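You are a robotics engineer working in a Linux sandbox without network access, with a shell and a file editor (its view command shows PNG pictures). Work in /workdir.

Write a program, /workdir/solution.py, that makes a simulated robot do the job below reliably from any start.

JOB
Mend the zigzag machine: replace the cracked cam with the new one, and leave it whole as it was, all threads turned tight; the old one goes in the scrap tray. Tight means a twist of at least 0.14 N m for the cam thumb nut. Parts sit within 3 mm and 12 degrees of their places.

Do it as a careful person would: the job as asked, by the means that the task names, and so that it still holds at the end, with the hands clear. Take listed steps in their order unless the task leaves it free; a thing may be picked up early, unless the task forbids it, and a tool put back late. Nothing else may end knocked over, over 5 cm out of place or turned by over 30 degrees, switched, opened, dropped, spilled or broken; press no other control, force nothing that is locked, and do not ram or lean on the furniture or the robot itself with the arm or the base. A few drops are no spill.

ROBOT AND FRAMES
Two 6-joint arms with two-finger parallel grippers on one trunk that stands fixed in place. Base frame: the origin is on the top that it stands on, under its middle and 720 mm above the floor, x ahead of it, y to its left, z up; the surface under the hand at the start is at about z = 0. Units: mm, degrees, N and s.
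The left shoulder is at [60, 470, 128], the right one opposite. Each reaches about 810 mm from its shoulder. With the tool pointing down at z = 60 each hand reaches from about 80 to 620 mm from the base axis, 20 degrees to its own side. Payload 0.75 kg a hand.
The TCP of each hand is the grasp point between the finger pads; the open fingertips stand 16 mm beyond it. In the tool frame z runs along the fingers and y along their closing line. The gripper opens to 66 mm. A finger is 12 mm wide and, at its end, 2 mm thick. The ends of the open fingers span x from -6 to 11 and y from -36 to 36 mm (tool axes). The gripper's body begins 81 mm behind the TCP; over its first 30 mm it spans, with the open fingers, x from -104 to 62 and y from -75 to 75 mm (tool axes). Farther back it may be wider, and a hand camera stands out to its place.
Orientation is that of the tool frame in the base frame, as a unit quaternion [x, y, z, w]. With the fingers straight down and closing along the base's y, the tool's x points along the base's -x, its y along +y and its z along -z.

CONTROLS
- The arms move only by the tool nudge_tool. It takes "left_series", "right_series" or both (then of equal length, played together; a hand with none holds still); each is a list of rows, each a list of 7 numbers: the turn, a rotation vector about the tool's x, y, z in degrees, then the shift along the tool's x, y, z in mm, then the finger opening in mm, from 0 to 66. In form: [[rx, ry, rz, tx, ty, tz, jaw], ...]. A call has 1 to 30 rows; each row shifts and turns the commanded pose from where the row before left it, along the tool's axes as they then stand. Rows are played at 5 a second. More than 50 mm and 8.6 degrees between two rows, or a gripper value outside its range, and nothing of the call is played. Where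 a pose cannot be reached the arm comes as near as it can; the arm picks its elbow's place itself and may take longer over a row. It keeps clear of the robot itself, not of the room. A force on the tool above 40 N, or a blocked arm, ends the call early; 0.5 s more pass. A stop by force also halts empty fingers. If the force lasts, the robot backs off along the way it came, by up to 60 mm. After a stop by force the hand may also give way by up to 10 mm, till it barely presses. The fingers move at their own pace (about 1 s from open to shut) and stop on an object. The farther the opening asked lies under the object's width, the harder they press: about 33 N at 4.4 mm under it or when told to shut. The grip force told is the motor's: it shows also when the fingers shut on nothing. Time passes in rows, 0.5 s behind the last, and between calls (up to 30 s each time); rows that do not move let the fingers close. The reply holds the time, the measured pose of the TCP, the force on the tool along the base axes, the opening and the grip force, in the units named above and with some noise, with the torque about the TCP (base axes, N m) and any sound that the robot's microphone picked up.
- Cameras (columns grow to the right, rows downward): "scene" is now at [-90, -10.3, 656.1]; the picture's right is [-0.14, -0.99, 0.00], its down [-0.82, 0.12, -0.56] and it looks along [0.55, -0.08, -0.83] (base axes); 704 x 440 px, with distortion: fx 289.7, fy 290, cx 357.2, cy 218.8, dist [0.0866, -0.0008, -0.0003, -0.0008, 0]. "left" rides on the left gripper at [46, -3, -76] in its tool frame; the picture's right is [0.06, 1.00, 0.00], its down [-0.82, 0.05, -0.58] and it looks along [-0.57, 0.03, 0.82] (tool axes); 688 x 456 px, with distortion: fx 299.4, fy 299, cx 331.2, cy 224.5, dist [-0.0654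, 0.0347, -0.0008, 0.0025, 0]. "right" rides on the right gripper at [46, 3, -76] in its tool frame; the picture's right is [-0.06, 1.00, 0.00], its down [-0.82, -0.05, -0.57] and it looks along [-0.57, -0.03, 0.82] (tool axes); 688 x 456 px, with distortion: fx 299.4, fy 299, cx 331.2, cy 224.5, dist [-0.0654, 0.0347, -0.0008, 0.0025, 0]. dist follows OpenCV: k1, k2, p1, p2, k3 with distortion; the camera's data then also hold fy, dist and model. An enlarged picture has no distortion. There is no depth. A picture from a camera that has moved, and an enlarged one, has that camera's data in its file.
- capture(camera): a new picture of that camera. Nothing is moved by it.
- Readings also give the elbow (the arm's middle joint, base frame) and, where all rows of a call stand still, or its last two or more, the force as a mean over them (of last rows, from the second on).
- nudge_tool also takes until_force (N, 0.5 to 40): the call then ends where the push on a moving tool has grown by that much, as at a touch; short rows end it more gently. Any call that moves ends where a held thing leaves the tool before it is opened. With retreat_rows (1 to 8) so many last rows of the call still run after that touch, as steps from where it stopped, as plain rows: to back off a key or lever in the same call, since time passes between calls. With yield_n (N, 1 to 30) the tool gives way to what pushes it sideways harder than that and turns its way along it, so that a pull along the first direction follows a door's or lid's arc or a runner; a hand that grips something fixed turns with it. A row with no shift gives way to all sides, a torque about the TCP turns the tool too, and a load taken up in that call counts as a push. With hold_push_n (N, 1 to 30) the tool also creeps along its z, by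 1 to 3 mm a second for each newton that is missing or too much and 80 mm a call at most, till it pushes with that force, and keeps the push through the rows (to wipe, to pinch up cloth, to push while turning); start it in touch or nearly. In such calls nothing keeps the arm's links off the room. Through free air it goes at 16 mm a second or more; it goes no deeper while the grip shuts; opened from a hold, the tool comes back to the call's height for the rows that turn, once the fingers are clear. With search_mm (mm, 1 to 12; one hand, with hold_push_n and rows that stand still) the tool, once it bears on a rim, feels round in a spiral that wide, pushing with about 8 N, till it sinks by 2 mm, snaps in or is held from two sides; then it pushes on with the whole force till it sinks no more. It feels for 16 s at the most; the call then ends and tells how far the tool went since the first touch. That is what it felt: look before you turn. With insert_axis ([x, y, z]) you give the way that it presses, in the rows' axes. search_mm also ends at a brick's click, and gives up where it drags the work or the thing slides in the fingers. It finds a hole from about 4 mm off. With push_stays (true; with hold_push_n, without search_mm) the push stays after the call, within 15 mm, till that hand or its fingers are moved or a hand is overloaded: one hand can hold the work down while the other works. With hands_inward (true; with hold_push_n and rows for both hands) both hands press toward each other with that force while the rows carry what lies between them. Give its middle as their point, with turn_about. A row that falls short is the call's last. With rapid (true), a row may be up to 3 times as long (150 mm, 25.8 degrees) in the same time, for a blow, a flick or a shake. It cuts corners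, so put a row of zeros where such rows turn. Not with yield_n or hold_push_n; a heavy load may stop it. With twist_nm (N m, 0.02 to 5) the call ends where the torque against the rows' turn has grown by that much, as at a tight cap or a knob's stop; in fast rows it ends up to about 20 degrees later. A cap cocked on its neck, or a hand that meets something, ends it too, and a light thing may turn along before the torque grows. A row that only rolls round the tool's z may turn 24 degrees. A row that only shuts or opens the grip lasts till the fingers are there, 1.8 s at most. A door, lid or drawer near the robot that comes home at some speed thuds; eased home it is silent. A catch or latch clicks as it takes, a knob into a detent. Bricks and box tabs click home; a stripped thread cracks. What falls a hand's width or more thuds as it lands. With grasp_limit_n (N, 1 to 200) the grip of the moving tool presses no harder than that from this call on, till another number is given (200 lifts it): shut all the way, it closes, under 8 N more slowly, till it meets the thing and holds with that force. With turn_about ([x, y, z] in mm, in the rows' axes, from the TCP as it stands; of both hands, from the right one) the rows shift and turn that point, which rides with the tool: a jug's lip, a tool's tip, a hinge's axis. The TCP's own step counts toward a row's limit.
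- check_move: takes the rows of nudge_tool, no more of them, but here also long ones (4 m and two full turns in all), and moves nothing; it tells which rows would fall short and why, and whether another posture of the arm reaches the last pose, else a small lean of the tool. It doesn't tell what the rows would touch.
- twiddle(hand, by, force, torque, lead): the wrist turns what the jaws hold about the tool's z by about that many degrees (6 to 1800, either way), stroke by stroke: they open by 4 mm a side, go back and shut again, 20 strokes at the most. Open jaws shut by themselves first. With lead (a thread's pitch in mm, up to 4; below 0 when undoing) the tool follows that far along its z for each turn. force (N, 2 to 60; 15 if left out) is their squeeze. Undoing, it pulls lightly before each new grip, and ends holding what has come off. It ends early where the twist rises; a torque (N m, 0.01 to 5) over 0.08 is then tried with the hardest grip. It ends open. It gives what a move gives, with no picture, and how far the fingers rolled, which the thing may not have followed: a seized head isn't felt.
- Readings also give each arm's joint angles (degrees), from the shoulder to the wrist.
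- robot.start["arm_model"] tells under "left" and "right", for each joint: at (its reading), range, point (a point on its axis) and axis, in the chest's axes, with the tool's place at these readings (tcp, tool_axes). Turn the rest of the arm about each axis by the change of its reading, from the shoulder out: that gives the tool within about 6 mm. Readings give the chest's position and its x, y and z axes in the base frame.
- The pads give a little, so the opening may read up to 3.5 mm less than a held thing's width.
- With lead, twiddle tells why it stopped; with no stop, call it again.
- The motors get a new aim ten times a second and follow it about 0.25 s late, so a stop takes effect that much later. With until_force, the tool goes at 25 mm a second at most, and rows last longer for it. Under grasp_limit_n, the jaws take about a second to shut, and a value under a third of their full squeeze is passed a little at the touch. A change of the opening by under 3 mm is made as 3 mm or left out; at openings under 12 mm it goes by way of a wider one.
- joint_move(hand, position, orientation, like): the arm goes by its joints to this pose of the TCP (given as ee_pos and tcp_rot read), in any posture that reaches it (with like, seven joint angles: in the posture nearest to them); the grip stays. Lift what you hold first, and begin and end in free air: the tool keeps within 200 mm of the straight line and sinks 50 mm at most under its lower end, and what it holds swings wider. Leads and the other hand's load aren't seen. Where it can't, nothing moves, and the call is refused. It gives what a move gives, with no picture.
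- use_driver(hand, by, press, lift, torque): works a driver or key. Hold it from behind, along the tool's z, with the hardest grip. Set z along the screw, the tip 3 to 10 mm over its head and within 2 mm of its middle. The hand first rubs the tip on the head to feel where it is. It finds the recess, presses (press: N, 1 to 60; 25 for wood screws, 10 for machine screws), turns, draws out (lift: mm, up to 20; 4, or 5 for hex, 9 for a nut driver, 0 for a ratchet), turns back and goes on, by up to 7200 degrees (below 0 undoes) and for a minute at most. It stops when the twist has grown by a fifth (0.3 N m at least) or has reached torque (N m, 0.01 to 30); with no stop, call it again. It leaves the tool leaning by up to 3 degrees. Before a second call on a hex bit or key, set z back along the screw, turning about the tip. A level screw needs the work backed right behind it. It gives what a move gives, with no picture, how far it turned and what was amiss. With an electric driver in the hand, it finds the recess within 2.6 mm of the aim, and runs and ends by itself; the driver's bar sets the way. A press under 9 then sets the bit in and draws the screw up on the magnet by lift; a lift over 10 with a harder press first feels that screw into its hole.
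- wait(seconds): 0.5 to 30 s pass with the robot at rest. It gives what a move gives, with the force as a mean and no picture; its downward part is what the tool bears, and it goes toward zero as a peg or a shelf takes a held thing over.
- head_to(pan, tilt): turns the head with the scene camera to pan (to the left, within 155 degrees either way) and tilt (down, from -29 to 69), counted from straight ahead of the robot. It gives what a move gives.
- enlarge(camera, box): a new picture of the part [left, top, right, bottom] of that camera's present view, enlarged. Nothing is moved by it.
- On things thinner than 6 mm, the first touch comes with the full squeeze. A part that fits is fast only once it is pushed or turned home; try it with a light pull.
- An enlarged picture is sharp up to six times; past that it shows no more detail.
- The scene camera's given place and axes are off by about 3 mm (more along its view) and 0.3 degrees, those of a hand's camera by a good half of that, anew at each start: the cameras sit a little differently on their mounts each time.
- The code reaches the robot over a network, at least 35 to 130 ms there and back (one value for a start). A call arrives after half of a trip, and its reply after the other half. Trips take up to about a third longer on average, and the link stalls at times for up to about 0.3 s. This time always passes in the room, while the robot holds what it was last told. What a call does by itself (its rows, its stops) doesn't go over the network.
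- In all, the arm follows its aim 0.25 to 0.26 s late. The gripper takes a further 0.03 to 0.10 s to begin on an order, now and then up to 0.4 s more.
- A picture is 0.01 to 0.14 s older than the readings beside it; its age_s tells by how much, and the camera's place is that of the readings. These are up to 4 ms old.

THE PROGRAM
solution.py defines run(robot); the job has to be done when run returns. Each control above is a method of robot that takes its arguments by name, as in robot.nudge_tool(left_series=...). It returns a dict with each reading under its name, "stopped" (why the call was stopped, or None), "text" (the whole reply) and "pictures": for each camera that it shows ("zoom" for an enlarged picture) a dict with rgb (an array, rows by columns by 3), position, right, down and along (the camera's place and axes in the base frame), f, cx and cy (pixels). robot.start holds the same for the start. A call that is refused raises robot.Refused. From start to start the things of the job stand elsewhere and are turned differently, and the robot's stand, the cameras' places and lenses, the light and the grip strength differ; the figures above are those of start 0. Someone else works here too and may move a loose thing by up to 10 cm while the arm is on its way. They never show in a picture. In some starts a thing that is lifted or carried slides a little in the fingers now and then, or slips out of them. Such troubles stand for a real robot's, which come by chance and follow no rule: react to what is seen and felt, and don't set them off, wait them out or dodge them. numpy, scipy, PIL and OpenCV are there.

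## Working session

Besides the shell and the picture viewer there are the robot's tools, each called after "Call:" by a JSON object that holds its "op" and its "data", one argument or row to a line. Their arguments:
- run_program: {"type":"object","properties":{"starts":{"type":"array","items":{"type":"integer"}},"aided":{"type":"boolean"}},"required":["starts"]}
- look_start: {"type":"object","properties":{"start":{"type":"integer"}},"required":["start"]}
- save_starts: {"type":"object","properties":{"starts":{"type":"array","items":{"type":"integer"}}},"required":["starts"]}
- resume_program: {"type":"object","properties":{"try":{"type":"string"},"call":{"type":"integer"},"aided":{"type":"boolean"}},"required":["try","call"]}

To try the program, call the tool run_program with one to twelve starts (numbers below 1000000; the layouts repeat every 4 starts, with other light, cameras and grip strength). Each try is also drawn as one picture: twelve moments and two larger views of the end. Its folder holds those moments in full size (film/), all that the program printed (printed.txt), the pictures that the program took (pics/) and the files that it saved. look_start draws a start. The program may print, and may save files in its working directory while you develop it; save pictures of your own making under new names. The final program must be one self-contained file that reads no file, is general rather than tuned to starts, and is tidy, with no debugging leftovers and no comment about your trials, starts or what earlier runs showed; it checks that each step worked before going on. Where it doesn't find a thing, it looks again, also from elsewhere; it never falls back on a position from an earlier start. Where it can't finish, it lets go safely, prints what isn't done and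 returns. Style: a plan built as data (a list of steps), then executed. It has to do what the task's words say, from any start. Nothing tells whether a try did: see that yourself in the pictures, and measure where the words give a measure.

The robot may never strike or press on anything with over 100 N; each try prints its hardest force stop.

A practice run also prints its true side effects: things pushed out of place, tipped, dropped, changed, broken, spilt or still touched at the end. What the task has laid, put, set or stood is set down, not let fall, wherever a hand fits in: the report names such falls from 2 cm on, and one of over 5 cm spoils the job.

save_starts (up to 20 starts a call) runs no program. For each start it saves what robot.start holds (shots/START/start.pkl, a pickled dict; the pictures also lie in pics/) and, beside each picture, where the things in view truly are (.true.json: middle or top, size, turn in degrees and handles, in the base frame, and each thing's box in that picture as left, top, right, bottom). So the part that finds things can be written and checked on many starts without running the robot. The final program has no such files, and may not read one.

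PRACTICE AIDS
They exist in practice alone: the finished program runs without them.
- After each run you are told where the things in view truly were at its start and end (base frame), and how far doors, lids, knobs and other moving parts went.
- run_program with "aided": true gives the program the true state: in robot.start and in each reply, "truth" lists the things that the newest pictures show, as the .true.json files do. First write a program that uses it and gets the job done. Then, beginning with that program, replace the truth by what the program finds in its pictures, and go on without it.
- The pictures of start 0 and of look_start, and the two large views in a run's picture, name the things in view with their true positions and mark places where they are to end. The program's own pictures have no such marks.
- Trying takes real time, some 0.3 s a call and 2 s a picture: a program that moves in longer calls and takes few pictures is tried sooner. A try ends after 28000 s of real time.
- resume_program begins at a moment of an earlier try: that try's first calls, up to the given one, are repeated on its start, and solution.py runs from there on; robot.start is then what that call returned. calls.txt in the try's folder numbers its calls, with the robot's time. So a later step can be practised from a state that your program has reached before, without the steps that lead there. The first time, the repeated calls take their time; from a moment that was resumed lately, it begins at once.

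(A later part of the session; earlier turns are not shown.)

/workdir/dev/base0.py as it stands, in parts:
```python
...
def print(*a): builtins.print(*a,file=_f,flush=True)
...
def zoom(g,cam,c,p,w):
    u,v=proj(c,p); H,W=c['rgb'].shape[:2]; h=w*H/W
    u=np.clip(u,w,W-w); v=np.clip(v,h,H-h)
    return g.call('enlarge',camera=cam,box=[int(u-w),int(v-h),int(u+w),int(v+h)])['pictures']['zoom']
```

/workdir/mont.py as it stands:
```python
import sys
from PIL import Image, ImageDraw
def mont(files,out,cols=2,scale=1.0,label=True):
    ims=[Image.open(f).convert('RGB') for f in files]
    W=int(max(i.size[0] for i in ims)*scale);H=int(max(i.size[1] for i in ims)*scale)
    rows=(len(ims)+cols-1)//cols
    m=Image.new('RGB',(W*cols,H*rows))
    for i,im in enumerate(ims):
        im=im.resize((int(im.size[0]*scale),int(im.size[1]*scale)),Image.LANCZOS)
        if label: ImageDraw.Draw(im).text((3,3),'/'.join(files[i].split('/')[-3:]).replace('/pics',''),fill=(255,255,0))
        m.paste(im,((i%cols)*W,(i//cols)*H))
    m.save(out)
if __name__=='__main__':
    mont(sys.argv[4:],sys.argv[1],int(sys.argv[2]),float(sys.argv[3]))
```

```bash
cd /workdir && grep -v " trim " runs/013_start1/log.txt | cut -c1-250 | sed -n '48,260p'
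```

```text
[ 38]   see scallop cam by left: BAD sup 0.50 n 14 sh [0.5 0.  0. ] step [-0.05  0.93  0.14 -0.07  0.07 -0.93] m2 3.1 cpu 0.8
[ 39]   see nut by left: ok  sup 0.57 n 23 sh [0.29 1.  ] step [ 0.14 -0.04  0.07  0.01  0.03  0.  ] m2 0.1 cpu 0.6
[ 39]       -> mid [195.14   5.44 238.95] foot 233.0 yaw 0.4 tilt 0.0 TRUE [195.0, 5.0, 239.0] yaw 0.0 tilt 0 z [233.0, 245.0]  err [-0.65 -0.41  0.13  0.72  1.05  1.99]
[ 40]   l glide t=58 tips [196.96   6.54 254.96] miss [ 1.83  1.1  -0.5 ] [ 0.01 -0.03  0.34] q [ 74  32  35  -1 112  -2] F [-0.5, 5.1, -0.2] jaw 39.6/0.1
[ 42]   see machine by left: ok  sup 0.87 n 54 sh [0.77 1.   1.  ] step [ 0.2   0.42 -0.12  0.04 -0.    0.06] m2 0.1 cpu 0.0
[ 42]       -> mid [195.2    5.48  -0.04] foot -0.0 yaw 0.4 tilt 0.0   err [-0.63 -0.43  0.14  0.74  1.01  1.97]
[ 43]   see scallop cam by left: BAD sup 0.47 n 14 sh [0.47 0.   0.  ] step [-0.7   0.26  0.08 -0.03 -0.07 -0.05] m2 2.5 cpu 0.8
[ 44]   see nut by left: BAD sup 0.55 n 22 sh [0.25 1.  ] step [ 0.08  0.06  0.1  -0.02 -0.    0.01] m2 0.1 cpu 0.6
[ 45]   l glide t=62 tips [196.79   4.91 231.55] miss [ 1.67 -0.56 -3.91] [0.51 0.16 0.04] q [ 74  30  43  -1 107  -2] F [6.0, -17.3, 6.8] jaw 39.6/0.1
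[ 49]   l set_jaw t=67 tips [195.32   6.9  234.26] (32,) {} -> 31.6 T [-0.09, -0.09, -0.09] q [ 74  30  43  -1 108  -2] F [-1.1, 4.0, -2.5] jaw 31.6/0.0
[ 50]   l roll t=70 tips [195.26   5.   233.87] (np.float64(132.83922969613093),) {} -> None T [0.07, 0.06, 0.13] q [  74   30   43    0  107 -135] F [2.1, -6.9, 3.5] jaw 31.6/0.0
[ 55]   l set_jaw t=76 tips [194.2    5.95 234.78] (0,) {} -> 20.2 T [-0.04, 0.05, -0.01] q [  74   30   43    0  107 -135] F [0.0, -0.3, 2.4] jaw 20.2/33.3
[ 56]   l roll t=79 tips [194.47   5.91 234.99] (-270,) {} -> None T [0.05, -0.06, -0.13] q [ 74  30  43   0 107 135] F [3.0, -9.6, 9.4] jaw 20.2/33.3
[ 57]   l glide t=80 tips [194.45   6.02 235.05] miss [-0.02  0.11 -5.94] [0.71 0.15 0.08] q [ 74  31  41   0 109 135] F [-4.9, 17.3, -14.0] jaw 20.4/33.3
[ 58] stroke 0 lifted 0.05214882833018919 TRUE [195.0, 5.0, 240.0] yaw -89.0 tilt 0 z [234.0, 246.0]
[ 59]   l glide t=82 tips [194.47   5.91 234.99] miss [ 0. -0. -0.] [-0.    0.   -0.16] q [ 74  30  43   0 107 135] F [3.6, -16.8, 8.9] jaw 20.6/32.8
[ 60]   l set_jaw t=83 tips [194.33   5.96 232.31] (32,) {} -> 31.5 T [0.12, -0.03, 0.06] q [ 74  30  43   0 107 135] F [4.6, -16.1, 6.7] jaw 31.5/0.2
[ 61]   l roll t=86 tips [194.77   6.03 233.13] (np.float64(269.7340451096247),) {} -> None T [0.02, 0.04, 0.07] q [  74   30   43   -1  107 -135] F [2.4, -10.5, 4.5] jaw 31.5/0.0
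[ 63]   l set_jaw t=89 tips [196.73   4.77 235.87] (0,) {} -> 20.4 T [0.11, 0.15, -0.1] q [  74   30   43   -1  107 -135] F [4.4, -10.4, 2.9] jaw 20.4/32.6
[ 64]   l roll t=92 tips [193.21   3.76 236.64] (-270,) {} -> None T [0.15, 0.24, -0.12] q [ 75  29  43  -1 106 135] F [0.5, -0.7, -1.0] jaw 20.4/33.2
[ 65]   l glide t=93 tips [193.27   3.8  236.71] miss [ 0.07  0.03 -5.94] [0.81 0.21 0.08] q [ 75  30  41  -1 108 135] F [-5.0, 17.7, -8.5] jaw 20.4/32.5
[ 66] stroke 1 lifted 0.06404293606706801 TRUE [195.0, 5.0, 240.0] yaw 180.0 tilt 0 z [234.0, 246.0]
[ 67]   l glide t=95 tips [193.21   3.66 236.74] miss [ 0.  -0.1  0.1] [-0.  -0.  -0.1] q [ 75  29  43  -1 107 134] F [4.9, -16.4, 8.9] jaw 20.4/32.8
[ 68]   l set_jaw t=96 tips [193.07   3.84 236.44] (32,) {} -> 32.4 T [-0.08, -0.07, -0.01] q [ 75  29  43   0 106 134] F [4.1, -12.4, 5.0] jaw 32.4/0.2
[ 69]   l roll t=99 tips [193.47   3.47 233.85] (np.float64(269.4442430449234),) {} -> None T [0.05, 0.08, 0.06] q [  75   29   44    0  106 -135] F [4.2, -16.0, 6.0] jaw 32.4/0.0
[ 74]   l set_jaw t=105 tips [195.74   5.18 238.5 ] (0,) {} -> 20.2 T [0.1, 0.1, -0.03] q [  75   29   43   -1  107 -135] F [0.8, -3.8, 0.7] jaw 20.2/32.9
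[ 75]   l roll t=108 tips [194.14   4.61 239.19] (-270,) {} -> None T [-0.18, -0.06, -0.12] q [ 75  29  43  -1 106 134] F [-4.2, 13.3, -6.9] jaw 20.2/33.3
[ 76]   l glide t=110 tips [194.19   4.7  239.24] miss [ 0.05  0.09 -5.94] [ 0.65  0.24 -0.01] q [ 75  30  42  -1 108 134] F [-4.1, 16.4, -8.3] jaw 20.2/33.4
[ 77] stroke 2 lifted 0.056514710996907525 TRUE [195.0, 5.0, 241.0] yaw 89.0 tilt 0 z [235.0, 247.0]
[ 78]   l glide t=111 tips [194.15   4.5  239.16] miss [ 0.01 -0.1  -0.02] [-0.36 -0.07  0.06] q [ 75  29  44  -1 106 134] F [4.8, -17.0, 9.1] jaw 20.2/33.1
[ 79]   l set_jaw t=112 tips [194.9    5.04 238.85] (32,) {} -> 32.2 T [-0.04, 0.06, 0.0] q [ 75  29  44  -1 106 134] F [4.1, -12.3, 5.2] jaw 32.2/0.1
[ 80]   l roll t=116 tips [193.86   5.3  240.05] (np.float64(268.7981149832384),) {} -> None T [0.14, -0.03, 0.13] q [  75   28   44   -1  106 -135] F [2.4, -11.6, 5.1] jaw 32.2/0.1
[ 82]   l set_jaw t=118 tips [195.52   5.62 237.36] (0,) {} -> 20.6 T [0.1, -0.1, 0.15] q [  75   29   44   -1  106 -135] F [-0.5, 0.7, 2.9] jaw 20.6/33.0
[ 83]   l roll t=121 tips [194.4    5.14 237.55] (-270,) {} -> None T [0.01, 0.07, -0.12] q [ 75  28  45  -1 105 134] F [-2.6, 8.2, 0.7] jaw 20.2/32.0
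[ 84]   l glide t=123 tips [194.35   5.3  237.62] miss [-0.05  0.16 -5.93] [0.91 0.26 0.04] q [ 75  29  43  -1 107 134] F [-3.3, 15.1, -11.0] jaw 20.2/32.3
[ 85] stroke 3 lifted 0.07262087870631717 TRUE [195.0, 5.0, 242.0] yaw 0.0 tilt 0 z [236.0, 248.0]
[ 86]   l glide t=124 tips [194.39   5.17 237.56] miss [-0.01  0.03  0.01] [0.1  0.06 0.06] q [ 75  28  44  -1 105 134] F [5.5, -17.1, 8.0] jaw 20.2/33.2
[ 87]   l set_jaw t=125 tips [195.01   4.78 235.06] (32,) {} -> 32.2 T [0.07, 0.13, 0.0] q [ 75  28  45  -1 105 134] F [3.7, -14.4, 5.0] jaw 32.2/0.0
[ 88]   l roll t=128 tips [194.58   5.16 236.36] (np.float64(269.02209926232933),) {} -> None T [0.11, -0.07, 0.13] q [  75   28   45   -1  105 -135] F [1.9, -11.8, 4.3] jaw 32.2/0.1
[ 90]   l set_jaw t=131 tips [194.95   5.6  239.65] (0,) {} -> 20.4 T [0.21, -0.07, 0.08] q [  75   28   44   -1  106 -135] F [1.5, -9.0, 5.4] jaw 20.4/33.5
[ 91]   l roll t=134 tips [194.28   5.26 240.14] (-270,) {} -> None T [0.18, 0.02, -0.1] q [ 75  28  44  -1 105 135] F [0.2, -2.2, -0.7] jaw 20.4/32.9
[ 92]   l glide t=136 tips [194.32   5.24 240.19] miss [ 0.05 -0.01 -5.95] [0.65 0.25 0.09] q [ 75  29  43  -1 107 135] F [-4.8, 16.2, -7.8] jaw 20.2/33.4
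[ 93] stroke 4 lifted 0.057416512326710745 TRUE [195.0, 5.0, 243.0] yaw -90.0 tilt 0 z [237.0, 249.0]
[ 94]   l glide t=137 tips [194.27   5.18 240.22] miss [-0.   -0.08  0.09] [-0.26 -0.02 -0.25] q [ 75  28  45  -1 105 135] F [4.2, -17.1, 9.1] jaw 20.4/32.8
[ 95]   l set_jaw t=138 tips [194.15   5.51 240.03] (32,) {} -> 32.4 T [-0.07, -0.11, 0.08] q [ 75  28  45  -1 105 135] F [2.1, -8.4, 3.8] jaw 32.4/0.0
[ 96]   l roll t=142 tips [194.98   6.96 241.02] (np.float64(269.6070139099669),) {} -> None T [-0.13, -0.04, 0.11] q [  75   28   45   -1  105 -135] F [-2.0, 5.9, -3.9] jaw 32.4/0.1
[101]   l set_jaw t=148 tips [194.45   5.93 238.93] (0,) {} -> 20.6 T [0.18, -0.04, -0.12] q [  75   28   45   -1  105 -135] F [-0.2, -3.2, 3.5] jaw 20.6/32.6
[102]   l roll t=151 tips [194.61   5.97 239.35] (-270,) {} -> None T [0.22, -0.01, -0.13] q [ 75  28  45  -1 105 135] F [3.4, -11.7, 10.6] jaw 20.6/32.8
[103]   l glide t=153 tips [194.6    6.05 239.41] miss [-0.02  0.08 -5.93] [0.96 0.17 0.04] q [ 75  29  43  -1 107 135] F [-3.1, 9.9, -8.7] jaw 20.6/33.3
[104] stroke 5 lifted 0.07039943252163994 TRUE [195.0, 5.0, 243.0] yaw 182.0 tilt 0 z [237.0, 249.0]
[105]   l glide t=154 tips [194.56   5.9  239.37] miss [-0.06 -0.06  0.02] [0.14 0.21 0.15] q [ 75  28  44  -1 106 135] F [4.2, -15.8, 9.4] jaw 20.6/33.0
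[106]   l set_jaw t=155 tips [194.75   4.85 238.37] (32,) {} -> 32.5 T [0.09, -0.05, 0.12] q [ 75  28  44  -1 105 135] F [3.8, -15.2, 6.8] jaw 32.5/0.2
[107]   l roll t=159 tips [195.16   4.95 237.16] (np.float64(270.02303240837864),) {} -> None T [-0.11, 0.04, 0.11] q [  75   28   45   -1  105 -135] F [2.0, -8.2, 2.0] jaw 32.5/0.0
[111]   l set_jaw t=164 tips [195.07   5.48 238.66] (0,) {} -> 20.6 T [-0.01, -0.03, 0.01] q [  75   28   44   -1  105 -135] F [-0.6, 4.1, -0.5] jaw 20.6/32.8
[112]   l roll t=167 tips [194.3    5.32 239.57] (-270,) {} -> None T [-0.05, -0.11, -0.11] q [ 75  28  44  -1 106 135] F [0.4, 1.9, 0.1] jaw 20.6/33.6
[113]   l glide t=168 tips [194.23   5.36 239.62] miss [-0.07  0.04 -5.95] [0.49 0.29 0.09] q [ 75  29  43  -1 107 135] F [-5.0, 17.2, -7.3] jaw 20.6/32.9
[114] stroke 6 lifted 0.04967453895437757 TRUE [195.0, 5.0, 244.0] yaw 93.0 tilt 0 z [238.0, 250.0]
[115]   l glide t=170 tips [194.3    5.24 239.55] miss [-0.   -0.08 -0.01] [-0.26 -0.02 -0.15] q [ 75  28  44  -1 105 135] F [4.5, -16.3, 10.2] jaw 20.6/32.9
[116]   l set_jaw t=171 tips [195.04   5.98 239.54] (32,) {} -> 32.5 T [-0.11, 0.04, -0.05] q [ 75  28  45  -1 105 135] F [0.7, -0.9, -0.6] jaw 32.5/0.0
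[117]   l roll t=174 tips [194.66   6.14 243.23] (np.float64(269.59481107160656),) {} -> None T [0.08, 0.09, 0.04] q [  75   28   44   -1  106 -135] F [0.7, -1.5, 1.2] jaw 32.5/0.0
[119]   l set_jaw t=176 tips [195.63   5.45 239.17] (0,) {} -> 20.6 T [0.02, -0.03, 0.06] q [  75   29   44   -1  106 -135] F [-0.3, -0.4, 4.5] jaw 20.6/33.4
[120]   l roll t=180 tips [194.83   4.87 239.55] (-270,) {} -> None T [-0.02, 0.02, -0.1] q [ 75  28  44  -1 106 135] F [-2.6, 2.6, 1.0] jaw 20.6/33.3
[121]   l glide t=181 tips [194.47   4.93 245.37] miss [-0.36  0.06 -0.19] [ 0.16 -0.05 -0.12] q [ 75  29  42  -1 107 135] F [-4.5, 13.3, -7.1] jaw 20.6/33.6
[122] stroke 7 lifted 5.81451689847006 TRUE [195.0, 5.0, 251.0] yaw 3.0 tilt 0 z [245.0, 257.0]
[123]   l glide t=183 tips [194.3    5.41 256.88] miss [-0.17  0.49 -0.49] [-0.15  0.03  0.06] q [ 75  30  37  -1 110 135] F [-4.3, 16.6, -9.2] jaw 20.6/32.7
[124]   see nut by left: BAD sup 0.21 n 7 sh [0.28 0.12] step [ 0.16  0.44 -1.1   0.27 -0.57 -0.  ] m2 0.9 cpu 0.6
[125]   l roll t=186 tips [194.49   6.03 257.21] (np.float64(134.96121091662752),) {} -> None T [-0.05, -0.11, 0.1] q [ 75  31  36  -1 111   0] F [-4.6, 16.6, -8.7] jaw 20.6/33.0
[126]   see nut by left: BAD sup 0.42 n 14 sh [0.24 0.62] step [-0.1   0.25  0.87 -0.2  -0.9  -0.  ] m2 0.6 cpu 0.6
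[127]   see nut by scene: BAD sup 1.00 n 2 sh [1. 0.] step [ 2.09  1.31 -0.44  0.24 -0.19 -0.09] m2 0.8 cpu 0.2
[128]   l glide t=192 tips [299.04 428.86 262.18] miss [-0.31 -1.26  0.83] [ 0.14 -0.28 -0.12] q [ 10 -21 101   0  99  -5] F [-5.6, 0.0, -5.0] jaw 20.6/33.2
[129]   l glide t=195 tips [299.69 428.83  27.18] miss [ 0.34 -1.29  0.84] [-0.06 -0.38 -0.17] q [ 10  -9 138   0  50  -6] F [0.0, -2.1, 1.6] jaw 20.6/32.8
[130]   see nut by left: BAD sup 0.38 n 13 sh [0.39 0.38] step [ 0.25  0.43 -1.09 -2.95 -0.22  0.01] m2 1.5 cpu 0.6
[131]   see nut by scene: BAD sup 0.45 n 5 sh [0.5  0.43] step [ 1.85  2.37  1.18  0.81 -0.12 -0.01] m2 0.5 cpu 0.6
[132]   l glide t=198 tips [301.27 429.68   7.94] miss [ 1.93 -0.44  1.59] [-0.02 -0.39 -0.  ] q [  9  -5 139   0  46  -6] F [0.8, -0.5, 3.1] jaw 20.6/33.2
[135]   l glide t=202 tips [302.44 430.14   0.53] miss [3.1  0.02 5.19] [-0.06 -0.85  0.13] q [  9  -4 140   0  43  -6] F [-0.3, 1.3, 15.8] jaw 20.6/32.8
[136]   l glide t=203 tips [302.77 430.15   0.82] miss [0.33 0.   0.29] [-0.01 -0.11  0.  ] q [  9  -4 140   0  43  -6] F [2.1, -0.1, -3.8] jaw 20.6/32.8
[137]   l set_jaw t=204 tips [302.97 429.95   1.02] (36.6,) {} -> 36.4 T [0.0, 0.1, 0.02] q [  9  -4 140   0  43  -6] F [1.7, 1.0, -4.1] jaw 36.4/0.0
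[138]   l glide t=206 tips [304.09 429.74  42.4 ] miss [ 1.12 -0.21  1.38] [-0.13 -0.33 -0.1 ] q [  9 -11 137   0  53  -6] F [0.7, 0.9, -5.1] jaw 36.4/0.1
[139]   see nut by left: ok  sup 0.68 n 27 sh [0.46 1.  ] step [ 1.33  4.57 -3.81 -0.51  0.29 -0.04] m2 4.6 cpu 0.6
[139]       -> mid [305.62 429.55   5.89] foot -0.1 yaw -74.6 tilt 0.0 TRUE [306.0, 429.0, 6.0] yaw -72.0 tilt 0 z [0.0, 12.0]  err [-0.68 -0.98  0.07  0.87  1.19  2.07]
[140]   l glide t=210 tips [303.71 428.88 276.75] miss [-1.   -0.65  0.13] [-0.01 -0.4  -0.27] q [ 10 -20  99   0 100  -5] F [-5.6, 0.6, -6.2] jaw 36.4/0.0
[141]   see nut by scene: ok  sup 0.60 n 24 sh [0.33 1.  ] step [-0.42 -3.36 -0.29 -0.03 -0.03  0.05] m2 1.7 cpu 0.5
[141]       -> mid [302.86 429.22   5.8 ] foot -0.2 yaw -74.6 tilt 0.0 TRUE [306.0, 429.0, 6.0] yaw -72.0 tilt 0 z [0.0, 12.0]  
[142]   see scallop cam by scene: BAD sup 0.48 n 31 sh [0.42 0.81 0.33] step [ 0.24  0.04  0.25 -0.09  0.02 -1.17] m2 0.9 cpu 0.8
[144]   l glide t=217 tips [197.55   2.45 298.15] miss [ 1.61 -0.25  0.68] [ 0.09  0.02 -0.07] q [ 74  24  42  -1 102  -2] F [-3.1, 14.3, -9.3] jaw 44.5/0.0
[145]   see machine by left: ok  sup 0.89 n 53 sh [0.83 0.   1.  ] step [-2.06  0.71  2.86 -0.17  0.07 -0.05] m2 1.1 cpu 0.8
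[145]       -> mid [195.12   5.87   0.01] foot 0.0 yaw 0.4 tilt 0.0   err [-0.78 -0.51  0.37  0.81  1.    1.87]
[146]   see scallop cam by left: BAD sup 0.46 n 27 sh [0.42 0.19 1.  ] step [-0.58  0.53  0.56  0.07  0.16  0.85] m2 2.8 cpu 0.8
[147]   l glide t=220 tips [196.08   3.47 254.57] miss [ 0.16  0.69 -2.9 ] [0.32 0.09 0.2 ] q [75 19 58 -1 91 -2] F [4.4, -13.8, 6.4] jaw 44.5/0.0
[148]   see machine by left: ok  sup 0.76 n 43 sh [0.62 0.   1.  ] step [ 0.35  0.21  0.7   0.02 -0.06 -0.01] m2 0.3 cpu 0.0
[148]       -> mid [195.11   5.85   0.02] foot 0.0 yaw 0.4 tilt 0.0   err [-0.79 -0.49  0.47  0.87  0.9   1.89]
[149]   see scallop cam by left: BAD sup 0.54 n 33 sh [0.58 0.56 0.33] step [-0.36  0.87  1.08 -0.42  0.12  1.41] m2 6.3 cpu 0.8
[150]   l glide t=223 tips [196.11   2.29 225.49] miss [ 0.19 -0.46 -1.99] [0.32 0.16 0.21] q [75 18 65 -1 85 -2] F [3.7, -13.4, 4.5] jaw 44.5/0.0
[153]   see scallop cam by left: ok  sup 0.70 n 39 sh [0.88 0.5  0.33] step [-0.41  1.08  1.21  0.06  0.3   0.15] m2 3.0 cpu 0.8
[153]       -> mid [195.06   5.89 225.15] foot 217.2 yaw 0.5 tilt 0.2 TRUE [195.0, 5.0, 225.0] yaw 0.0 tilt 0 z [217.0, 233.0]  err [-0.74 -0.27  0.28  0.71  0.89  1.84]
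[154]   l set_jaw t=228 tips [195.57   1.71 225.72] (0,) {} -> 24.4 T [-0.08, -0.12, -0.01] q [75 17 65 -1 85 -2] F [-0.1, 0.9, 0.3] jaw 24.4/33.4
[155]   see scallop cam by left: ok  sup 0.74 n 34 sh [0.88 0.25 1.  ] step [-0.74  0.57  0.66  1.   -1.01  0.8 ] m2 1.5 cpu 0.8
[155]       -> mid [194.48   6.1  226.16] foot 218.2 yaw 1.2 tilt 1.5 TRUE [195.0, 5.0, 225.0] yaw 0.0 tilt 0 z [217.0, 233.0] in hand [-0.73  0.54  0.64  0.98 -1.    0.8 ] err [-0.74 -0.27  0.28  0.7   0.91  1.84]
[156]   l glide t=230 tips [195.87   2.03 236.67] miss [0.02 0.5  0.58] [-0.09 -0.04  0.06] q [75 18 62 -1 87 -2] F [-2.6, 11.4, -6.1] jaw 24.4/33.0
[157]   see scallop cam by left: ok  sup 0.74 n 35 sh [0.79 0.44 1.  ] step [-0.02  0.    0.   -0.    0.04 -0.  ] m2 0.0 cpu 0.8
[157]       -> mid [194.32   6.52 237.14] foot 229.1 yaw 1.2 tilt 1.4 TRUE [195.0, 5.0, 236.0] yaw 0.0 tilt 0 z [228.0, 244.0] in hand [-0.74  0.54  0.65  0.98 -0.97  0.79] err [-0.74 -0.27  0.28  0.7   0.91  1.85]
[158]   see scallop cam by scene: BAD sup 0.00 n 0 sh [0. 0. 0.] step [0. 0. 0. 0. 0. 0.] m2 0.0 cpu 0.8
[159]   l glide t=234 tips [195.57   2.24 246.1 ] miss [-0.28  0.71  0.02] [-0.09 -0.03  0.2 ] q [75 18 60 -1 89 -2] F [-3.5, 11.3, -5.7] jaw 24.4/33.5
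[160]   see scallop cam by left: ok  sup 0.79 n 37 sh [0.88 0.44 1.  ] step [-0.01 -0.04  0.   -0.01  0.03 -0.  ] m2 0.1 cpu 0.1
[160]       -> mid [194.4    6.74 246.55] foot 238.6 yaw 1.2 tilt 1.4 TRUE [194.0, 5.0, 246.0] yaw 0.0 tilt 0 z [237.0, 254.0] in hand [-0.75  0.52  0.64  0.97 -0.94  0.79] err [-0.74 -0.27  0.28  0.71  0.91  1.85]
[161]   see scallop cam by scene: BAD sup 0.00 n 0 sh [0. 0. 0.] step [0. 0. 0. 0. 0. 0.] m2 0.0 cpu 0.8
[162]   l glide t=237 tips [195.35   2.85 261.77] miss [-0.5   1.31  0.69] [-0.09 -0.04  0.16] q [75 19 56 -1 93 -2] F [-3.9, 11.1, -8.2] jaw 24.4/33.0
[163]   see scallop cam by left: ok  sup 0.74 n 35 sh [0.79 0.44 1.  ] step [-0.    0.02  0.03  0.01 -0.03 -0.01] m2 0.0 cpu 0.8
[163]       -> mid [193.98   7.31 262.2 ] foot 254.2 yaw 1.2 tilt 1.4 TRUE [194.0, 6.0, 261.0] yaw 0.0 tilt 0 z [253.0, 270.0] in hand [-0.75  0.53  0.66  0.98 -0.97  0.79] err [-0.74 -0.28  0.28  0.71  0.92  1.85]
[164]   see scallop cam by scene: BAD sup 1.00 n 1 sh [1. 0. 0.] step [-0.11  0.05 -0.14  0.03  0.01 -0.01] m2 0.0 cpu 0.3
[165]   l glide t=240 tips [195.34   2.96 277.25] miss [-0.5   1.43  1.17] [-0.09 -0.05  0.11] q [75 20 51 -1 97 -2] F [-4.3, 13.0, -7.5] jaw 24.4/32.0
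[166]   see scallop cam by left: ok  sup 0.74 n 35 sh [0.79 0.44 1.  ] step [-0.01 -0.01 -0.01  0.01  0.   -0.01] m2 0.0 cpu 0.8
[166]       -> mid [194.19   7.28 277.31] foot 269.3 yaw 1.2 tilt 1.4 TRUE [194.0, 6.0, 276.0] yaw 0.0 tilt 0 z [268.0, 285.0] in hand [-0.75  0.53  0.66  0.99 -0.97  0.78] err [-0.74 -0.29  0.28  0.71  0.92  1.85]
[167]   see scallop cam by scene: BAD sup 1.00 n 3 sh [1. 0. 0.] step [-0.23  0.08 -0.29  0.06  0.02 -0.03] m2 0.1 cpu 0.3
[168]   l glide t=244 tips [195.29   2.38 311.51] miss [-0.56  0.85  0.43] [-0.18 -0.02 -0.01] q [ 75  25  35  -1 107  -2] F [-3.9, 14.7, -10.4] jaw 24.4/33.4
[169]   see scallop cam by left: ok  sup 0.74 n 35 sh [0.79 0.44 1.  ] step [ 0.02  0.01  0.01  0.03 -0.02 -0.01] m2 0.0 cpu 0.8
[169]       -> mid [193.81   6.84 311.75] foot 303.7 yaw 1.1 tilt 1.4 TRUE [195.0, 5.0, 311.0] yaw 0.0 tilt 0 z [303.0, 319.0] in hand [-0.74  0.54  0.67  1.02 -0.99  0.77] err [-0.74 -0.3   0.27  0.72  0.94  1.85]
[170]   see scallop cam by scene: BAD sup 1.00 n 6 sh [1. 0. 0.] step [-0.04 -0.14 -0.12 -0.01  0.01  0.01] m2 0.0 cpu 0.3
[171]   see machine by left: ok  sup 1.00 n 41 sh [1. 0. 1.] step [-0.06 -0.27 -1.06  0.07  0.04  0.02] m2 0.4 cpu 0.0
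[171]       -> mid [195.15   5.92   0.03] foot 0.0 yaw 0.4 tilt 0.0   err [-0.74 -0.41  0.22  0.71  1.03  1.83]
[173]   l glide t=250 tips [322.13 319.05 281.23] miss [-2.21  1.01  3.25] [-0.42 -0.74  0.09] q [ 31 -19  97  -1  87   3] F [4.4, -5.3, 4.8] jaw 24.4/33.3
[174]   l glide t=253 tips [325.28 317.78  34.65] miss [ 0.93 -0.27  1.67] [-0.35 -0.35 -0.02] q [ 30  -7 136   0  37   2] F [-1.9, 0.6, 0.9] jaw 24.4/33.3
[175]   see scallop cam by left: ok  sup 0.82 n 41 sh [0.92 1.   0.33] step [ 0.05 -0.24 -0.33 -0.95  1.4   1.41] m2 1.1 cpu 0.3
[175]       -> mid [320.7  320.03  34.19] foot 26.2 yaw 51.4 tilt 1.9 TRUE [324.0, 318.0, 32.0] yaw 52.0 tilt 2 z [23.0, 41.0] in hand [-0.68  0.31  0.33  0.05  0.39  2.19] err [-0.74 -0.45  0.22  0.75  1.07  1.86]
[176]   see scallop cam by scene: BAD sup 1.00 n 10 sh [1. 0. 0.] step [-1.66 -0.42 -1.11  0.03  0.14 -0.07] m2 1.2 cpu 0.3
[177]   l glide t=256 tips [326.11 316.91  15.29] miss [ 2.05 -0.89  2.02] [-0.31 -0.4  -0.03] q [ 32  -3 137  -3  33   4] F [0.6, 1.0, 3.3] jaw 24.4/33.2
[181]   l glide t=262 tips [328.49 315.61  10.12] miss [ 4.43 -2.2   7.86] [-0.77 -1.36  0.07] q [ 32  -2 137  -3  31   4] F [-2.6, 2.8, 13.3] jaw 24.4/32.9
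[182]   l glide t=263 tips [328.16 315.5   10.32] miss [-0.34 -0.1   0.2 ] [ 0.03  0.11 -0.  ] q [ 32  -2 137  -3  31   4] F [-0.6, -0.8, -4.7] jaw 24.4/33.1
[183]   l set_jaw t=264 tips [329.04 315.76  10.62] (40.4,) {} -> 40.4 T [0.01, 0.13, -0.04] q [ 32  -3 137  -4  31   5] F [3.3, -1.2, -2.8] jaw 40.4/0.1
[184]   l glide t=266 tips [329.05 314.7   54.09] miss [ 0.01 -1.05  3.47] [-0.27 -0.27 -0.25] q [ 32  -9 134  -3  40   4] F [1.4, -1.3, -4.7] jaw 40.4/0.0
[185]   see scallop cam by left: ok  sup 0.82 n 51 sh [0.89 1.   0.33] step [ 0.1  -4.35  2.93 -0.26  0.04  0.76] m2 1.7 cpu 0.3
[185]       -> mid [321.23 318.82   8.09] foot 0.1 yaw 50.7 tilt 0.1 TRUE [327.0, 316.0, 8.0] yaw 51.0 tilt 0 z [0.0, 16.0]  err [-0.74 -0.37  0.68  0.67  0.87  1.87]
[186]   l glide t=269 tips [325.94 315.57 283.37] miss [-1.17 -0.09  2.1 ] [-0.22 -0.16  0.02] q [ 32 -18  96  -2  87   2] F [-5.2, 2.3, -5.4] jaw 40.4/0.0
[187]   see scallop cam by scene: ok  sup 0.98 n 51 sh [0.96 1.   1.  ] step [ 0.12 -3.78  0.22 -0.06 -0.06 -0.11] m2 3.6 cpu 0.3
[187]       -> mid [323.73 316.8    8.24] foot 0.2 yaw 50.6 tilt 0.0 TRUE [327.0, 316.0, 8.0] yaw 51.0 tilt 0 z [0.0, 16.0]  
[189]   l glide t=272 tips [298.78 472.94 308.57] miss [-1.05  2.9   1.07] [-0.02 -0.38  0.33] q [  0 -19  91  -1 108  -3] F [-4.9, -0.9, -6.2] jaw 40.4/0.1
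[191]   r glide t=278 tips [196.46   6.45 281.34] miss [ 0.74 -2.78 -0.1 ] [-0.44  0.02  0.05] q [ 74  24  44   0 101   0] F [-3.4, -15.7, -9.9] jaw 43.9/0.0
[193]   see machine by right: ok  sup 1.00 n 79 sh [1. 1. 1.] step [10.84 -3.53 -2.98 -0.87 -1.89  1.52] m2 0.9 cpu 0.8
[193]       -> mid [194.94   6.33  -0.02] foot -0.0 yaw 0.4 tilt 0.0   err [-0.66 -0.28 -0.12  1.86  0.09  1.58]
[194]   see cracked cam by right: ok  sup 0.69 n 42 sh [0.86 0.69 0.  ] step [-0.41 -0.78  1.28 -0.07  0.01  4.49] m2 6.3 cpu 0.8
[194]       -> mid [194.81   6.22 209.29] foot 201.3 yaw 4.9 tilt 0.1 TRUE [195.0, 5.0, 209.0] yaw 0.0 tilt 0 z [201.0, 217.0]  err [-0.64 -0.31  0.11  1.79 -0.24  1.56]
[195]   r glide t=282 tips [196.28   7.92 238.95] miss [ 0.61 -1.3  -2.81] [-0.1   0.25 -0.19] q [75 20 58 -2 90 -1] F [3.7, 11.4, 4.5] jaw 43.9/0.1
[196]   see machine by right: ok  sup 0.98 n 70 sh [1.   0.95 1.  ] step [-0.83  0.82 -1.22  0.13  0.38 -0.1 ] m2 1.9 cpu 0.0
[196]       -> mid [195.03   6.38  -0.03] foot -0.0 yaw 0.5 tilt 0.0   err [-0.4  -0.4   0.04  1.38 -0.08  1.62]
[197]   see cracked cam by right: BAD sup 0.48 n 29 sh [0.64 0.38 0.  ] step [-0.   -0.67  0.49  0.11  0.14  0.23] m2 2.7 cpu 0.8
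[198]   r glide t=285 tips [195.71   8.98 210.34] miss [ 0.08 -0.23 -1.5 ] [-0.06 -0.14  0.  ] q [75 20 65 -2 84 -1] F [4.4, 14.5, 4.6] jaw 43.9/0.0
[201]   see cracked cam by right: BAD sup 0.48 n 27 sh [0.71 0.19 0.  ] step [-0.07 -0.91  0.25 -0.03  0.18  0.15] m2 1.3 cpu 0.8
[202]   r set_jaw t=290 tips [195.64  10.11 212.27] (0,) {} -> 24.4 T [-0.05, -0.02, -0.02] q [75 19 65 -2 84 -1] F [2.2, 5.3, 3.3] jaw 24.4/32.7
[203]   see cracked cam by right: BAD sup 0.41 n 19 sh [0.36 0.06 1.  ] step [-1.15 -1.31  1.36 -1.86  0.03 -0.9 ] m2 4.8 cpu 0.8
[204]   r glide t=292 tips [195.57   9.86 221.23] miss [-0.07 -0.47 -0.83] [-0.36  0.1   0.04] q [75 20 62 -1 86 -1] F [-3.4, -13.2, -6.3] jaw 24.6/32.8
[205]   see cracked cam by right: BAD sup 0.43 n 21 sh [0.64 0.31 0.  ] step [-0.36 -0.91  0.25 -0.12 -0.63 -0.31] m2 1.4 cpu 0.8
[206]   see cracked cam by scene: BAD sup 0.00 n 0 sh [0. 0. 0.] step [0. 0. 0. 0. 0. 0.] m2 0.0 cpu 0.8
[207]   r glide t=296 tips [195.45   9.75 233.53] miss [-0.19 -0.58  1.47] [-0.2   0.08  0.01] q [75 20 60 -1 89 -1] F [-3.9, -12.8, -7.1] jaw 24.6/32.9
[208]   see cracked cam by right: ok  sup 0.59 n 30 sh [0.76 0.69 0.  ] step [-0.7  -1.19  0.89 -0.32  0.7   0.33] m2 2.8 cpu 0.8
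[208]       -> mid [194.02   4.54 231.36] foot 223.4 yaw 5.4 tilt 0.8 TRUE [195.0, 5.0, 230.0] yaw 0.0 tilt 0 z [222.0, 238.0] in hand [-0.67 -1.12  0.85 -0.29  0.68  0.33] err [-0.4  -0.38  0.02  1.38 -0.04  1.62]
[209]   see cracked cam by scene: BAD sup 0.00 n 0 sh [0. 0. 0.] step [0. 0. 0. 0. 0. 0.] m2 0.0 cpu 0.8
[210]   r glide t=299 tips [195.39  10.14 248.07] miss [-0.25 -0.19  1.  ] [-0.14  0.16 -0.06] q [75 21 55 -1 92 -1] F [-3.5, -13.7, -8.1] jaw 24.6/33.2
[211]   see cracked cam by right: ok  sup 0.70 n 36 sh [0.8  0.94 0.11] step [-0.05 -0.05  0.19 -0.13 -0.03 -0.09] m2 0.6 cpu 0.8
[211]       -> mid [194.13   5.   245.67] foot 237.7 yaw 5.4 tilt 0.9 TRUE [195.0, 5.0, 244.0] yaw -1.0 tilt 0 z [236.0, 253.0] in hand [-0.71 -1.18  1.01 -0.42  0.65  0.24] err [-0.4  -0.38  0.02  1.38 -0.04  1.62]
[212]   see cracked cam by scene: BAD sup 0.00 n 0 sh [0. 0. 0.] step [0. 0. 0. 0. 0. 0.] m2 0.0 cpu 0.8
[213]   r glide t=303 tips [195.48  10.41 261.15] miss [-0.15  0.08 -0.92] [-0.3   0.16  0.01] q [75 22 51 -1 95 -1] F [-3.2, -13.9, -7.5] jaw 24.6/32.8
[214]   see cracked cam by right: ok  sup 0.68 n 36 sh [0.77 0.94 0.11] step [ 0.02 -0.01  0.05 -0.08 -0.07 -0.1 ] m2 0.2 cpu 0.8
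[214]       -> mid [193.86   5.26 258.95] foot 251.0 yaw 5.3 tilt 0.9 TRUE [194.0, 5.0, 258.0] yaw -1.0 tilt 0 z [250.0, 266.0] in hand [-0.7  -1.2   1.04 -0.49  0.58  0.15] err [-0.4  -0.38  0.02  1.38 -0.04  1.62]
[215]   see cracked cam by scene: BAD sup 0.00 n 0 sh [0. 0. 0.] step [-0.  0. -0.  0.  0.  0.] m2 0.0 cpu 0.8
[216]   r glide t=308 tips [194.85   9.81 296.4 ] miss [-0.79 -0.52 -0.66] [-0.31  0.25  0.1 ] q [ 75  27  36  -1 105  -1] F [-5.4, -16.4, -11.5] jaw 24.6/33.2
[217]   see cracked cam by right: ok  sup 0.68 n 36 sh [0.77 0.94 0.11] step [ 0.01 -0.    0.03 -0.04 -0.01 -0.05] m2 0.1 cpu 0.8
[217]       -> mid [193.62   4.79 294.44] foot 286.4 yaw 5.3 tilt 1.1 TRUE [194.0, 5.0, 293.0] yaw -1.0 tilt 0 z [285.0, 301.0] in hand [-0.7  -1.21  1.06 -0.52  0.57  0.11] err [-0.4  -0.37  0.02  1.38 -0.04  1.62]
[218]   see cracked cam by scene: BAD sup 1.00 n 3 sh [1. 0. 0.] step [ 0.7  -0.11  0.91  0.14 -0.05 -0.05] m2 0.3 cpu 0.3
[219]   see machine by right: ok  sup 0.98 n 41 sh [0.96 0.   1.  ] step [ 0.32  0.33 -0.16  0.03 -0.01  0.02] m2 0.1 cpu 0.0
[219]       -> mid [195.02   6.37  -0.03] foot -0.0 yaw 0.5 tilt 0.0   err [-0.38 -0.38  0.    1.38  0.02  1.65]
[221]   r glide t=313 tips [ 151.94 -264.16  286.77] miss [-1.83 -3.36  2.87] [ 0.87 -0.16 -0.2 ] q [ 76 -30 105 -12  97  49] F [2.7, 4.8, 4.5] jaw 24.6/32.9
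[222]   r glide t=316 tips [ 152.38 -257.9    40.71] miss [-1.4   2.9   1.81] [0.65 0.14 0.03] q [ 76 -19 146 -16  46  60] F [0.9, 0.2, 4.0] jaw 24.6/32.7
[224]   see cracked cam by right: BAD sup 0.31 n 19 sh [0.   1.   0.33] step [-0.15 -0.01  0.37  0.84  0.07 -2.61] m2 1.0 cpu 0.8
[225]   see cracked cam by scene: BAD sup 0.00 n 0 sh [0. 0. 0.] step [0. 0. 0. 0. 0. 0.] m2 0.0 cpu 0.8
[226]   r glide t=321 tips [ 152.85 -258.18   20.06] miss [-0.92  2.61  1.16] [ 0.53  0.04 -0.2 ] q [ 76 -16 148 -17  40  62] F [0.0, 0.2, 3.2] jaw 24.6/32.8
[230]   r glide t=326 tips [ 155.57 -256.48   13.82] miss [1.8  4.32 5.92] [ 1.14 -0.8  -0.07] q [ 76 -14 149 -19  38  64] F [-3.5, -4.4, 23.8] jaw 24.4/33.3
[231]   r glide t=327 tips [ 155.64 -256.67   13.92] miss [ 0.06 -0.19  0.1 ] [-0.02  0.11  0.01] q [ 76 -14 149 -19  38  64] F [1.8, -0.6, -3.4] jaw 24.4/33.0
[232]   r set_jaw t=329 tips [ 155.74 -255.8    14.04] (40.4,) {} -> 40.5 T [0.07, 0.03, 0.06] q [ 76 -14 149 -19  38  64] F [3.2, 0.8, -2.4] jaw 40.5/0.0
[233]   r glide t=330 tips [ 154.52 -256.     56.33] miss [-1.22 -0.19  2.29] [ 0.63 -0.17 -0.19] q [ 77 -22 145 -16  48  60] F [0.1, 0.0, -5.6] jaw 40.5/0.0
[234]   see cracked cam by right: BAD sup 0.07 n 5 sh [0.   0.19 0.22] step [-0.16  0.26  0.27  0.06 -0.    3.42] m2 0.2 cpu 0.8
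[235]   r glide t=334 tips [ 152.94 -256.48  285.68] miss [-1.65 -0.52 -0.24] [0.16 0.25 0.37] q [ 77 -30 105 -12  95  49] F [-1.9, -4.8, -6.1] jaw 40.5/0.0
[236]   see cracked cam by scene: BAD sup 0.32 n 23 sh [0.06 1.   0.56] step [ 0.69  5.82  0.04  0.02 -0.03 -4.3 ] m2 2.1 cpu 0.8
[238]   r glide t=338 tips [ 296.84 -467.83  307.18] miss [-3.19  1.51  0.08] [0.02 0.1  0.02] q [  1 -19  92  -1 109  -2] F [-5.6, 1.7, -6.4] jaw 40.5/0.1
[240]   l glide t=344 tips [196.81  18.86 270.85] miss [0.99 0.58 0.21] [ 0.12 -0.06  0.2 ] q [74 16 58 -1 93 -3] F [-2.5, 10.7, -8.0] jaw 40.4/0.0
[241]   see machine by left: ok  sup 0.89 n 57 sh [0.8 1.  1. ] step [-0.09 -1.01 -1.26  0.06  0.03 -0.09] m2 0.5 cpu 0.0
[241]       -> mid [195.     6.36  -0.03] foot -0.0 yaw 0.5 tilt 0.0   err [-0.73 -0.57  0.33  0.72  1.08  2.01]
[243]   l glide t=345 tips [194.48  19.08 256.11] miss [-1.26  0.58 -0.21] [ 0.25  0.19 -0.21] q [74  5 80  0 70 -3] F [2.6, -11.3, 3.2] jaw 40.4/0.0
[244]   see machine by left: ok  sup 0.76 n 44 sh [0.62 1.   1.  ] step [-0.31 -0.65 -0.31 -0.    0.11  0.04] m2 0.4 cpu 0.0
[244]       -> mid [194.98   6.35  -0.03] foot -0.0 yaw 0.5 tilt 0.0   err [-0.69 -0.68  0.42  0.63  1.09  2.01]
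[246]   l glide t=349 tips [187.38   6.41 255.03] miss [-0.76  0.14  0.06] [ 0.06 -0.1   0.38] q [ 75  31  36  -1 112  73] F [-3.3, 15.6, -8.8] jaw 40.4/0.1
[247]   see machine by left: ok  sup 0.91 n 102 sh [0.79 1.   1.  ] step [-0.9   0.83  0.79 -0.04  0.24 -0.02] m2 0.7 cpu 0.0
[247]       -> mid [194.96   6.36  -0.04] foot -0.0 yaw 0.5 tilt 0.0   err [-0.57 -0.53  0.38  0.47  0.97  2.08]
[248] cpu 49.683512691
```

View /workdir/runs/013_start1/film.png

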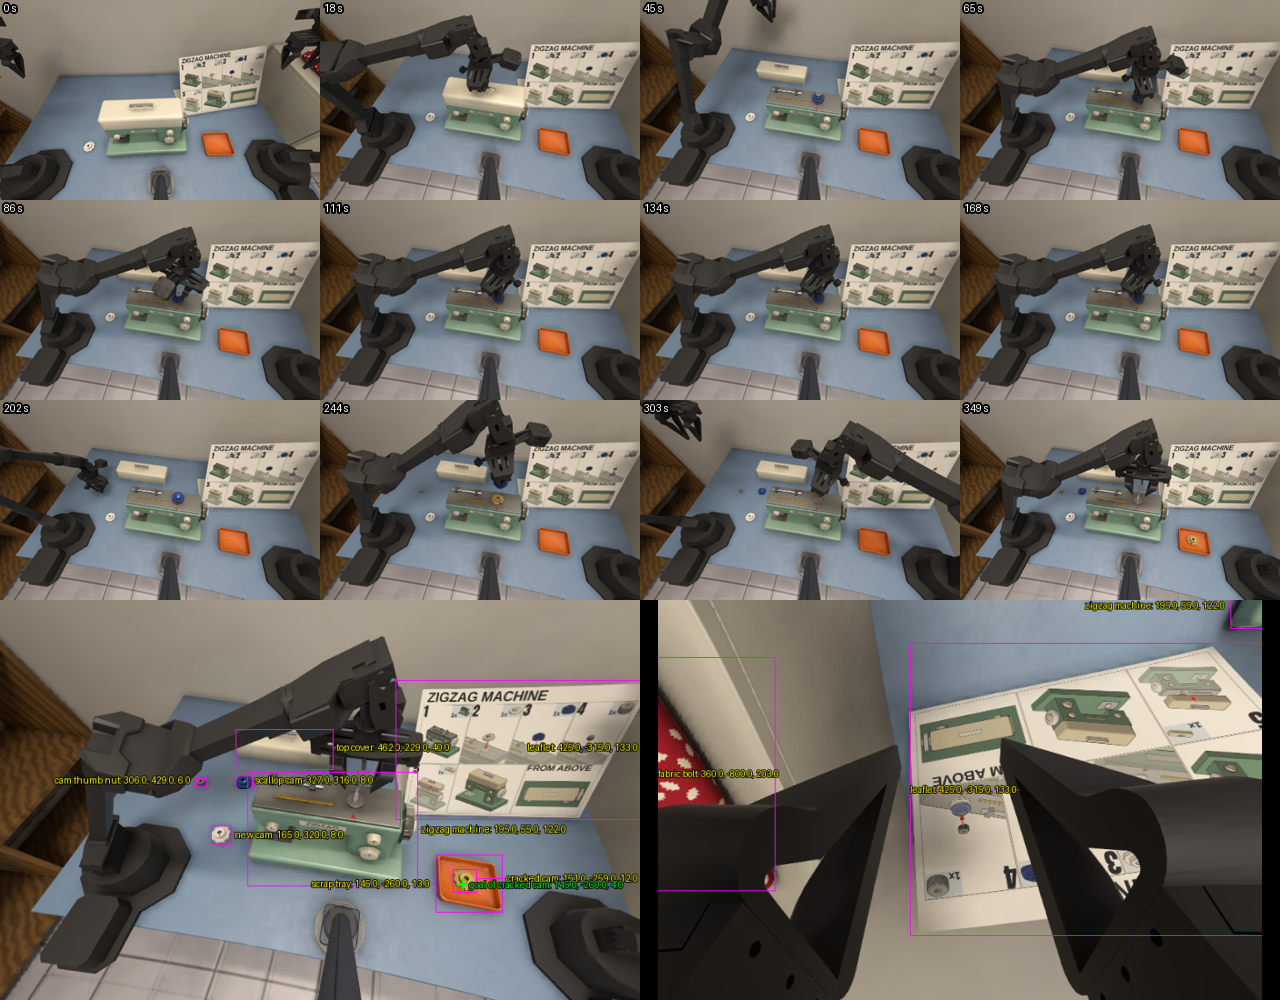

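```bash
cd /workdir && ls runs/013_start1/pics | grep zoom.png | tr '\n' ' '; python3 - <<'E'
import glob,sys
from mont import mont
z=sorted(glob.glob('runs/013_start1/pics/*zoom.png'))
print(len(z))
mont([z[-1],z[-3],z[-5],z[-7]],'/tmp/a.png',2,1.0)
E
```

```text
001_zoom.png 002_zoom.png 004_zoom.png 005_zoom.png 006_zoom.png 007_zoom.png 009_zoom.png 013_zoom.png 015_zoom.png 019_zoom.png 025_zoom.png 026_zoom.png 036_zoom.png 039_zoom.png 040_zoom.png 041_zoom.png 042_zoom.png 045_zoom.png 046_zoom.png 047_zoom.png 051_zoom.png 052_zoom.png 053_zoom.png 070_zoom.png 080_zoom.png 093_zoom.png 103_zoom.png 113_zoom.png 126_zoom.png 138_zoom.png 147_zoom.png 149_zoom.png 151_zoom.png 152_zoom.png 156_zoom.png 157_zoom.png 166_zoom.png 168_zoom.png 169_zoom.png 173_zoom.png 174_zoom.png 176_zoom.png 177_zoom.png 181_zoom.png 183_zoom.png 186_zoom.png 187_zoom.png 189_zoom.png 190_zoom.png 192_zoom.png 193_zoom.png 195_zoom.png 196_zoom.png 199_zoom.png 200_zoom.png 201_zoom.png 202_zoom.png 205_zoom.png 206_zoom.png 216_zoom.png 218_zoom.png 219_zoom.png 225_zoom.png 226_zoom.png 228_zoom.png 229_zoom.png 234_zoom.png 236_zoom.png 238_zoom.png 239_zoom.png 241_zoom.png 242_zoom.png 244_zoom.png 245_zoom.png 248_zoom.png 249_zoom.png 251_zoom.png 252_zoom.png 253_zoom.png 254_zoom.png 258_zoom.png 259_zoom.png 269_zoom.png 271_zoom.png 272_zoom.png 275_zoom.png 277_zoom.png 278_zoom.png 280_zoom.png 281_zoom.png 283_zoom.png 284_zoom.png 92
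```

View /tmp/a.png

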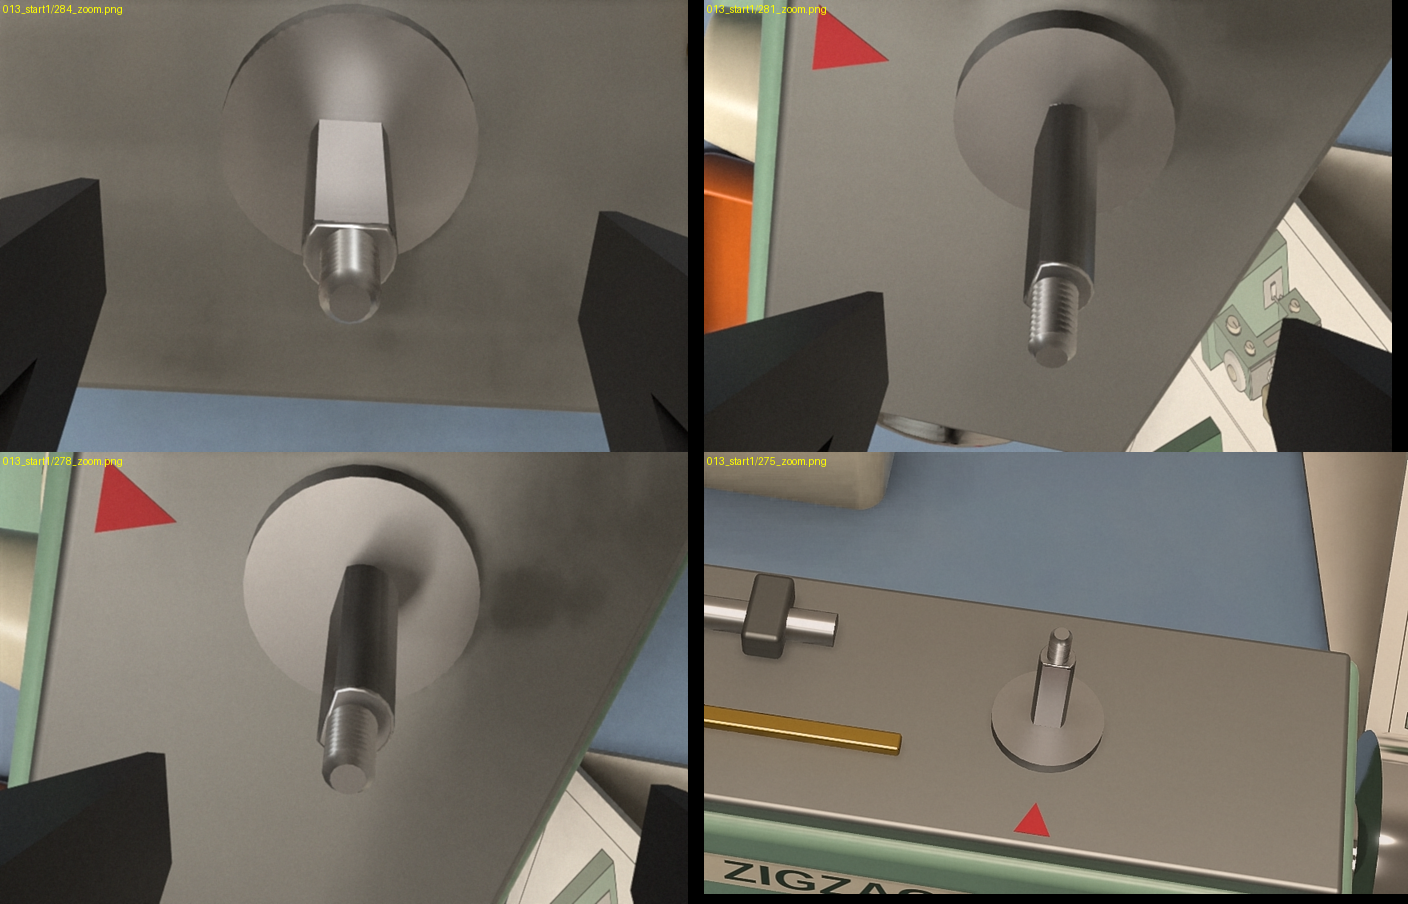

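```bash
cd /workdir && python3 - <<'E'
from mont import mont
p='runs/013_start1/pics/%03d_zoom.png'
mont([p%i for i in (147,149,156,166,186,205)],'/tmp/a.png',2,1.0)
mont([p%i for i in (226,234,251,258,269,271)],'/tmp/b.png',2,1.0)
E
```

```text
(no output)
```

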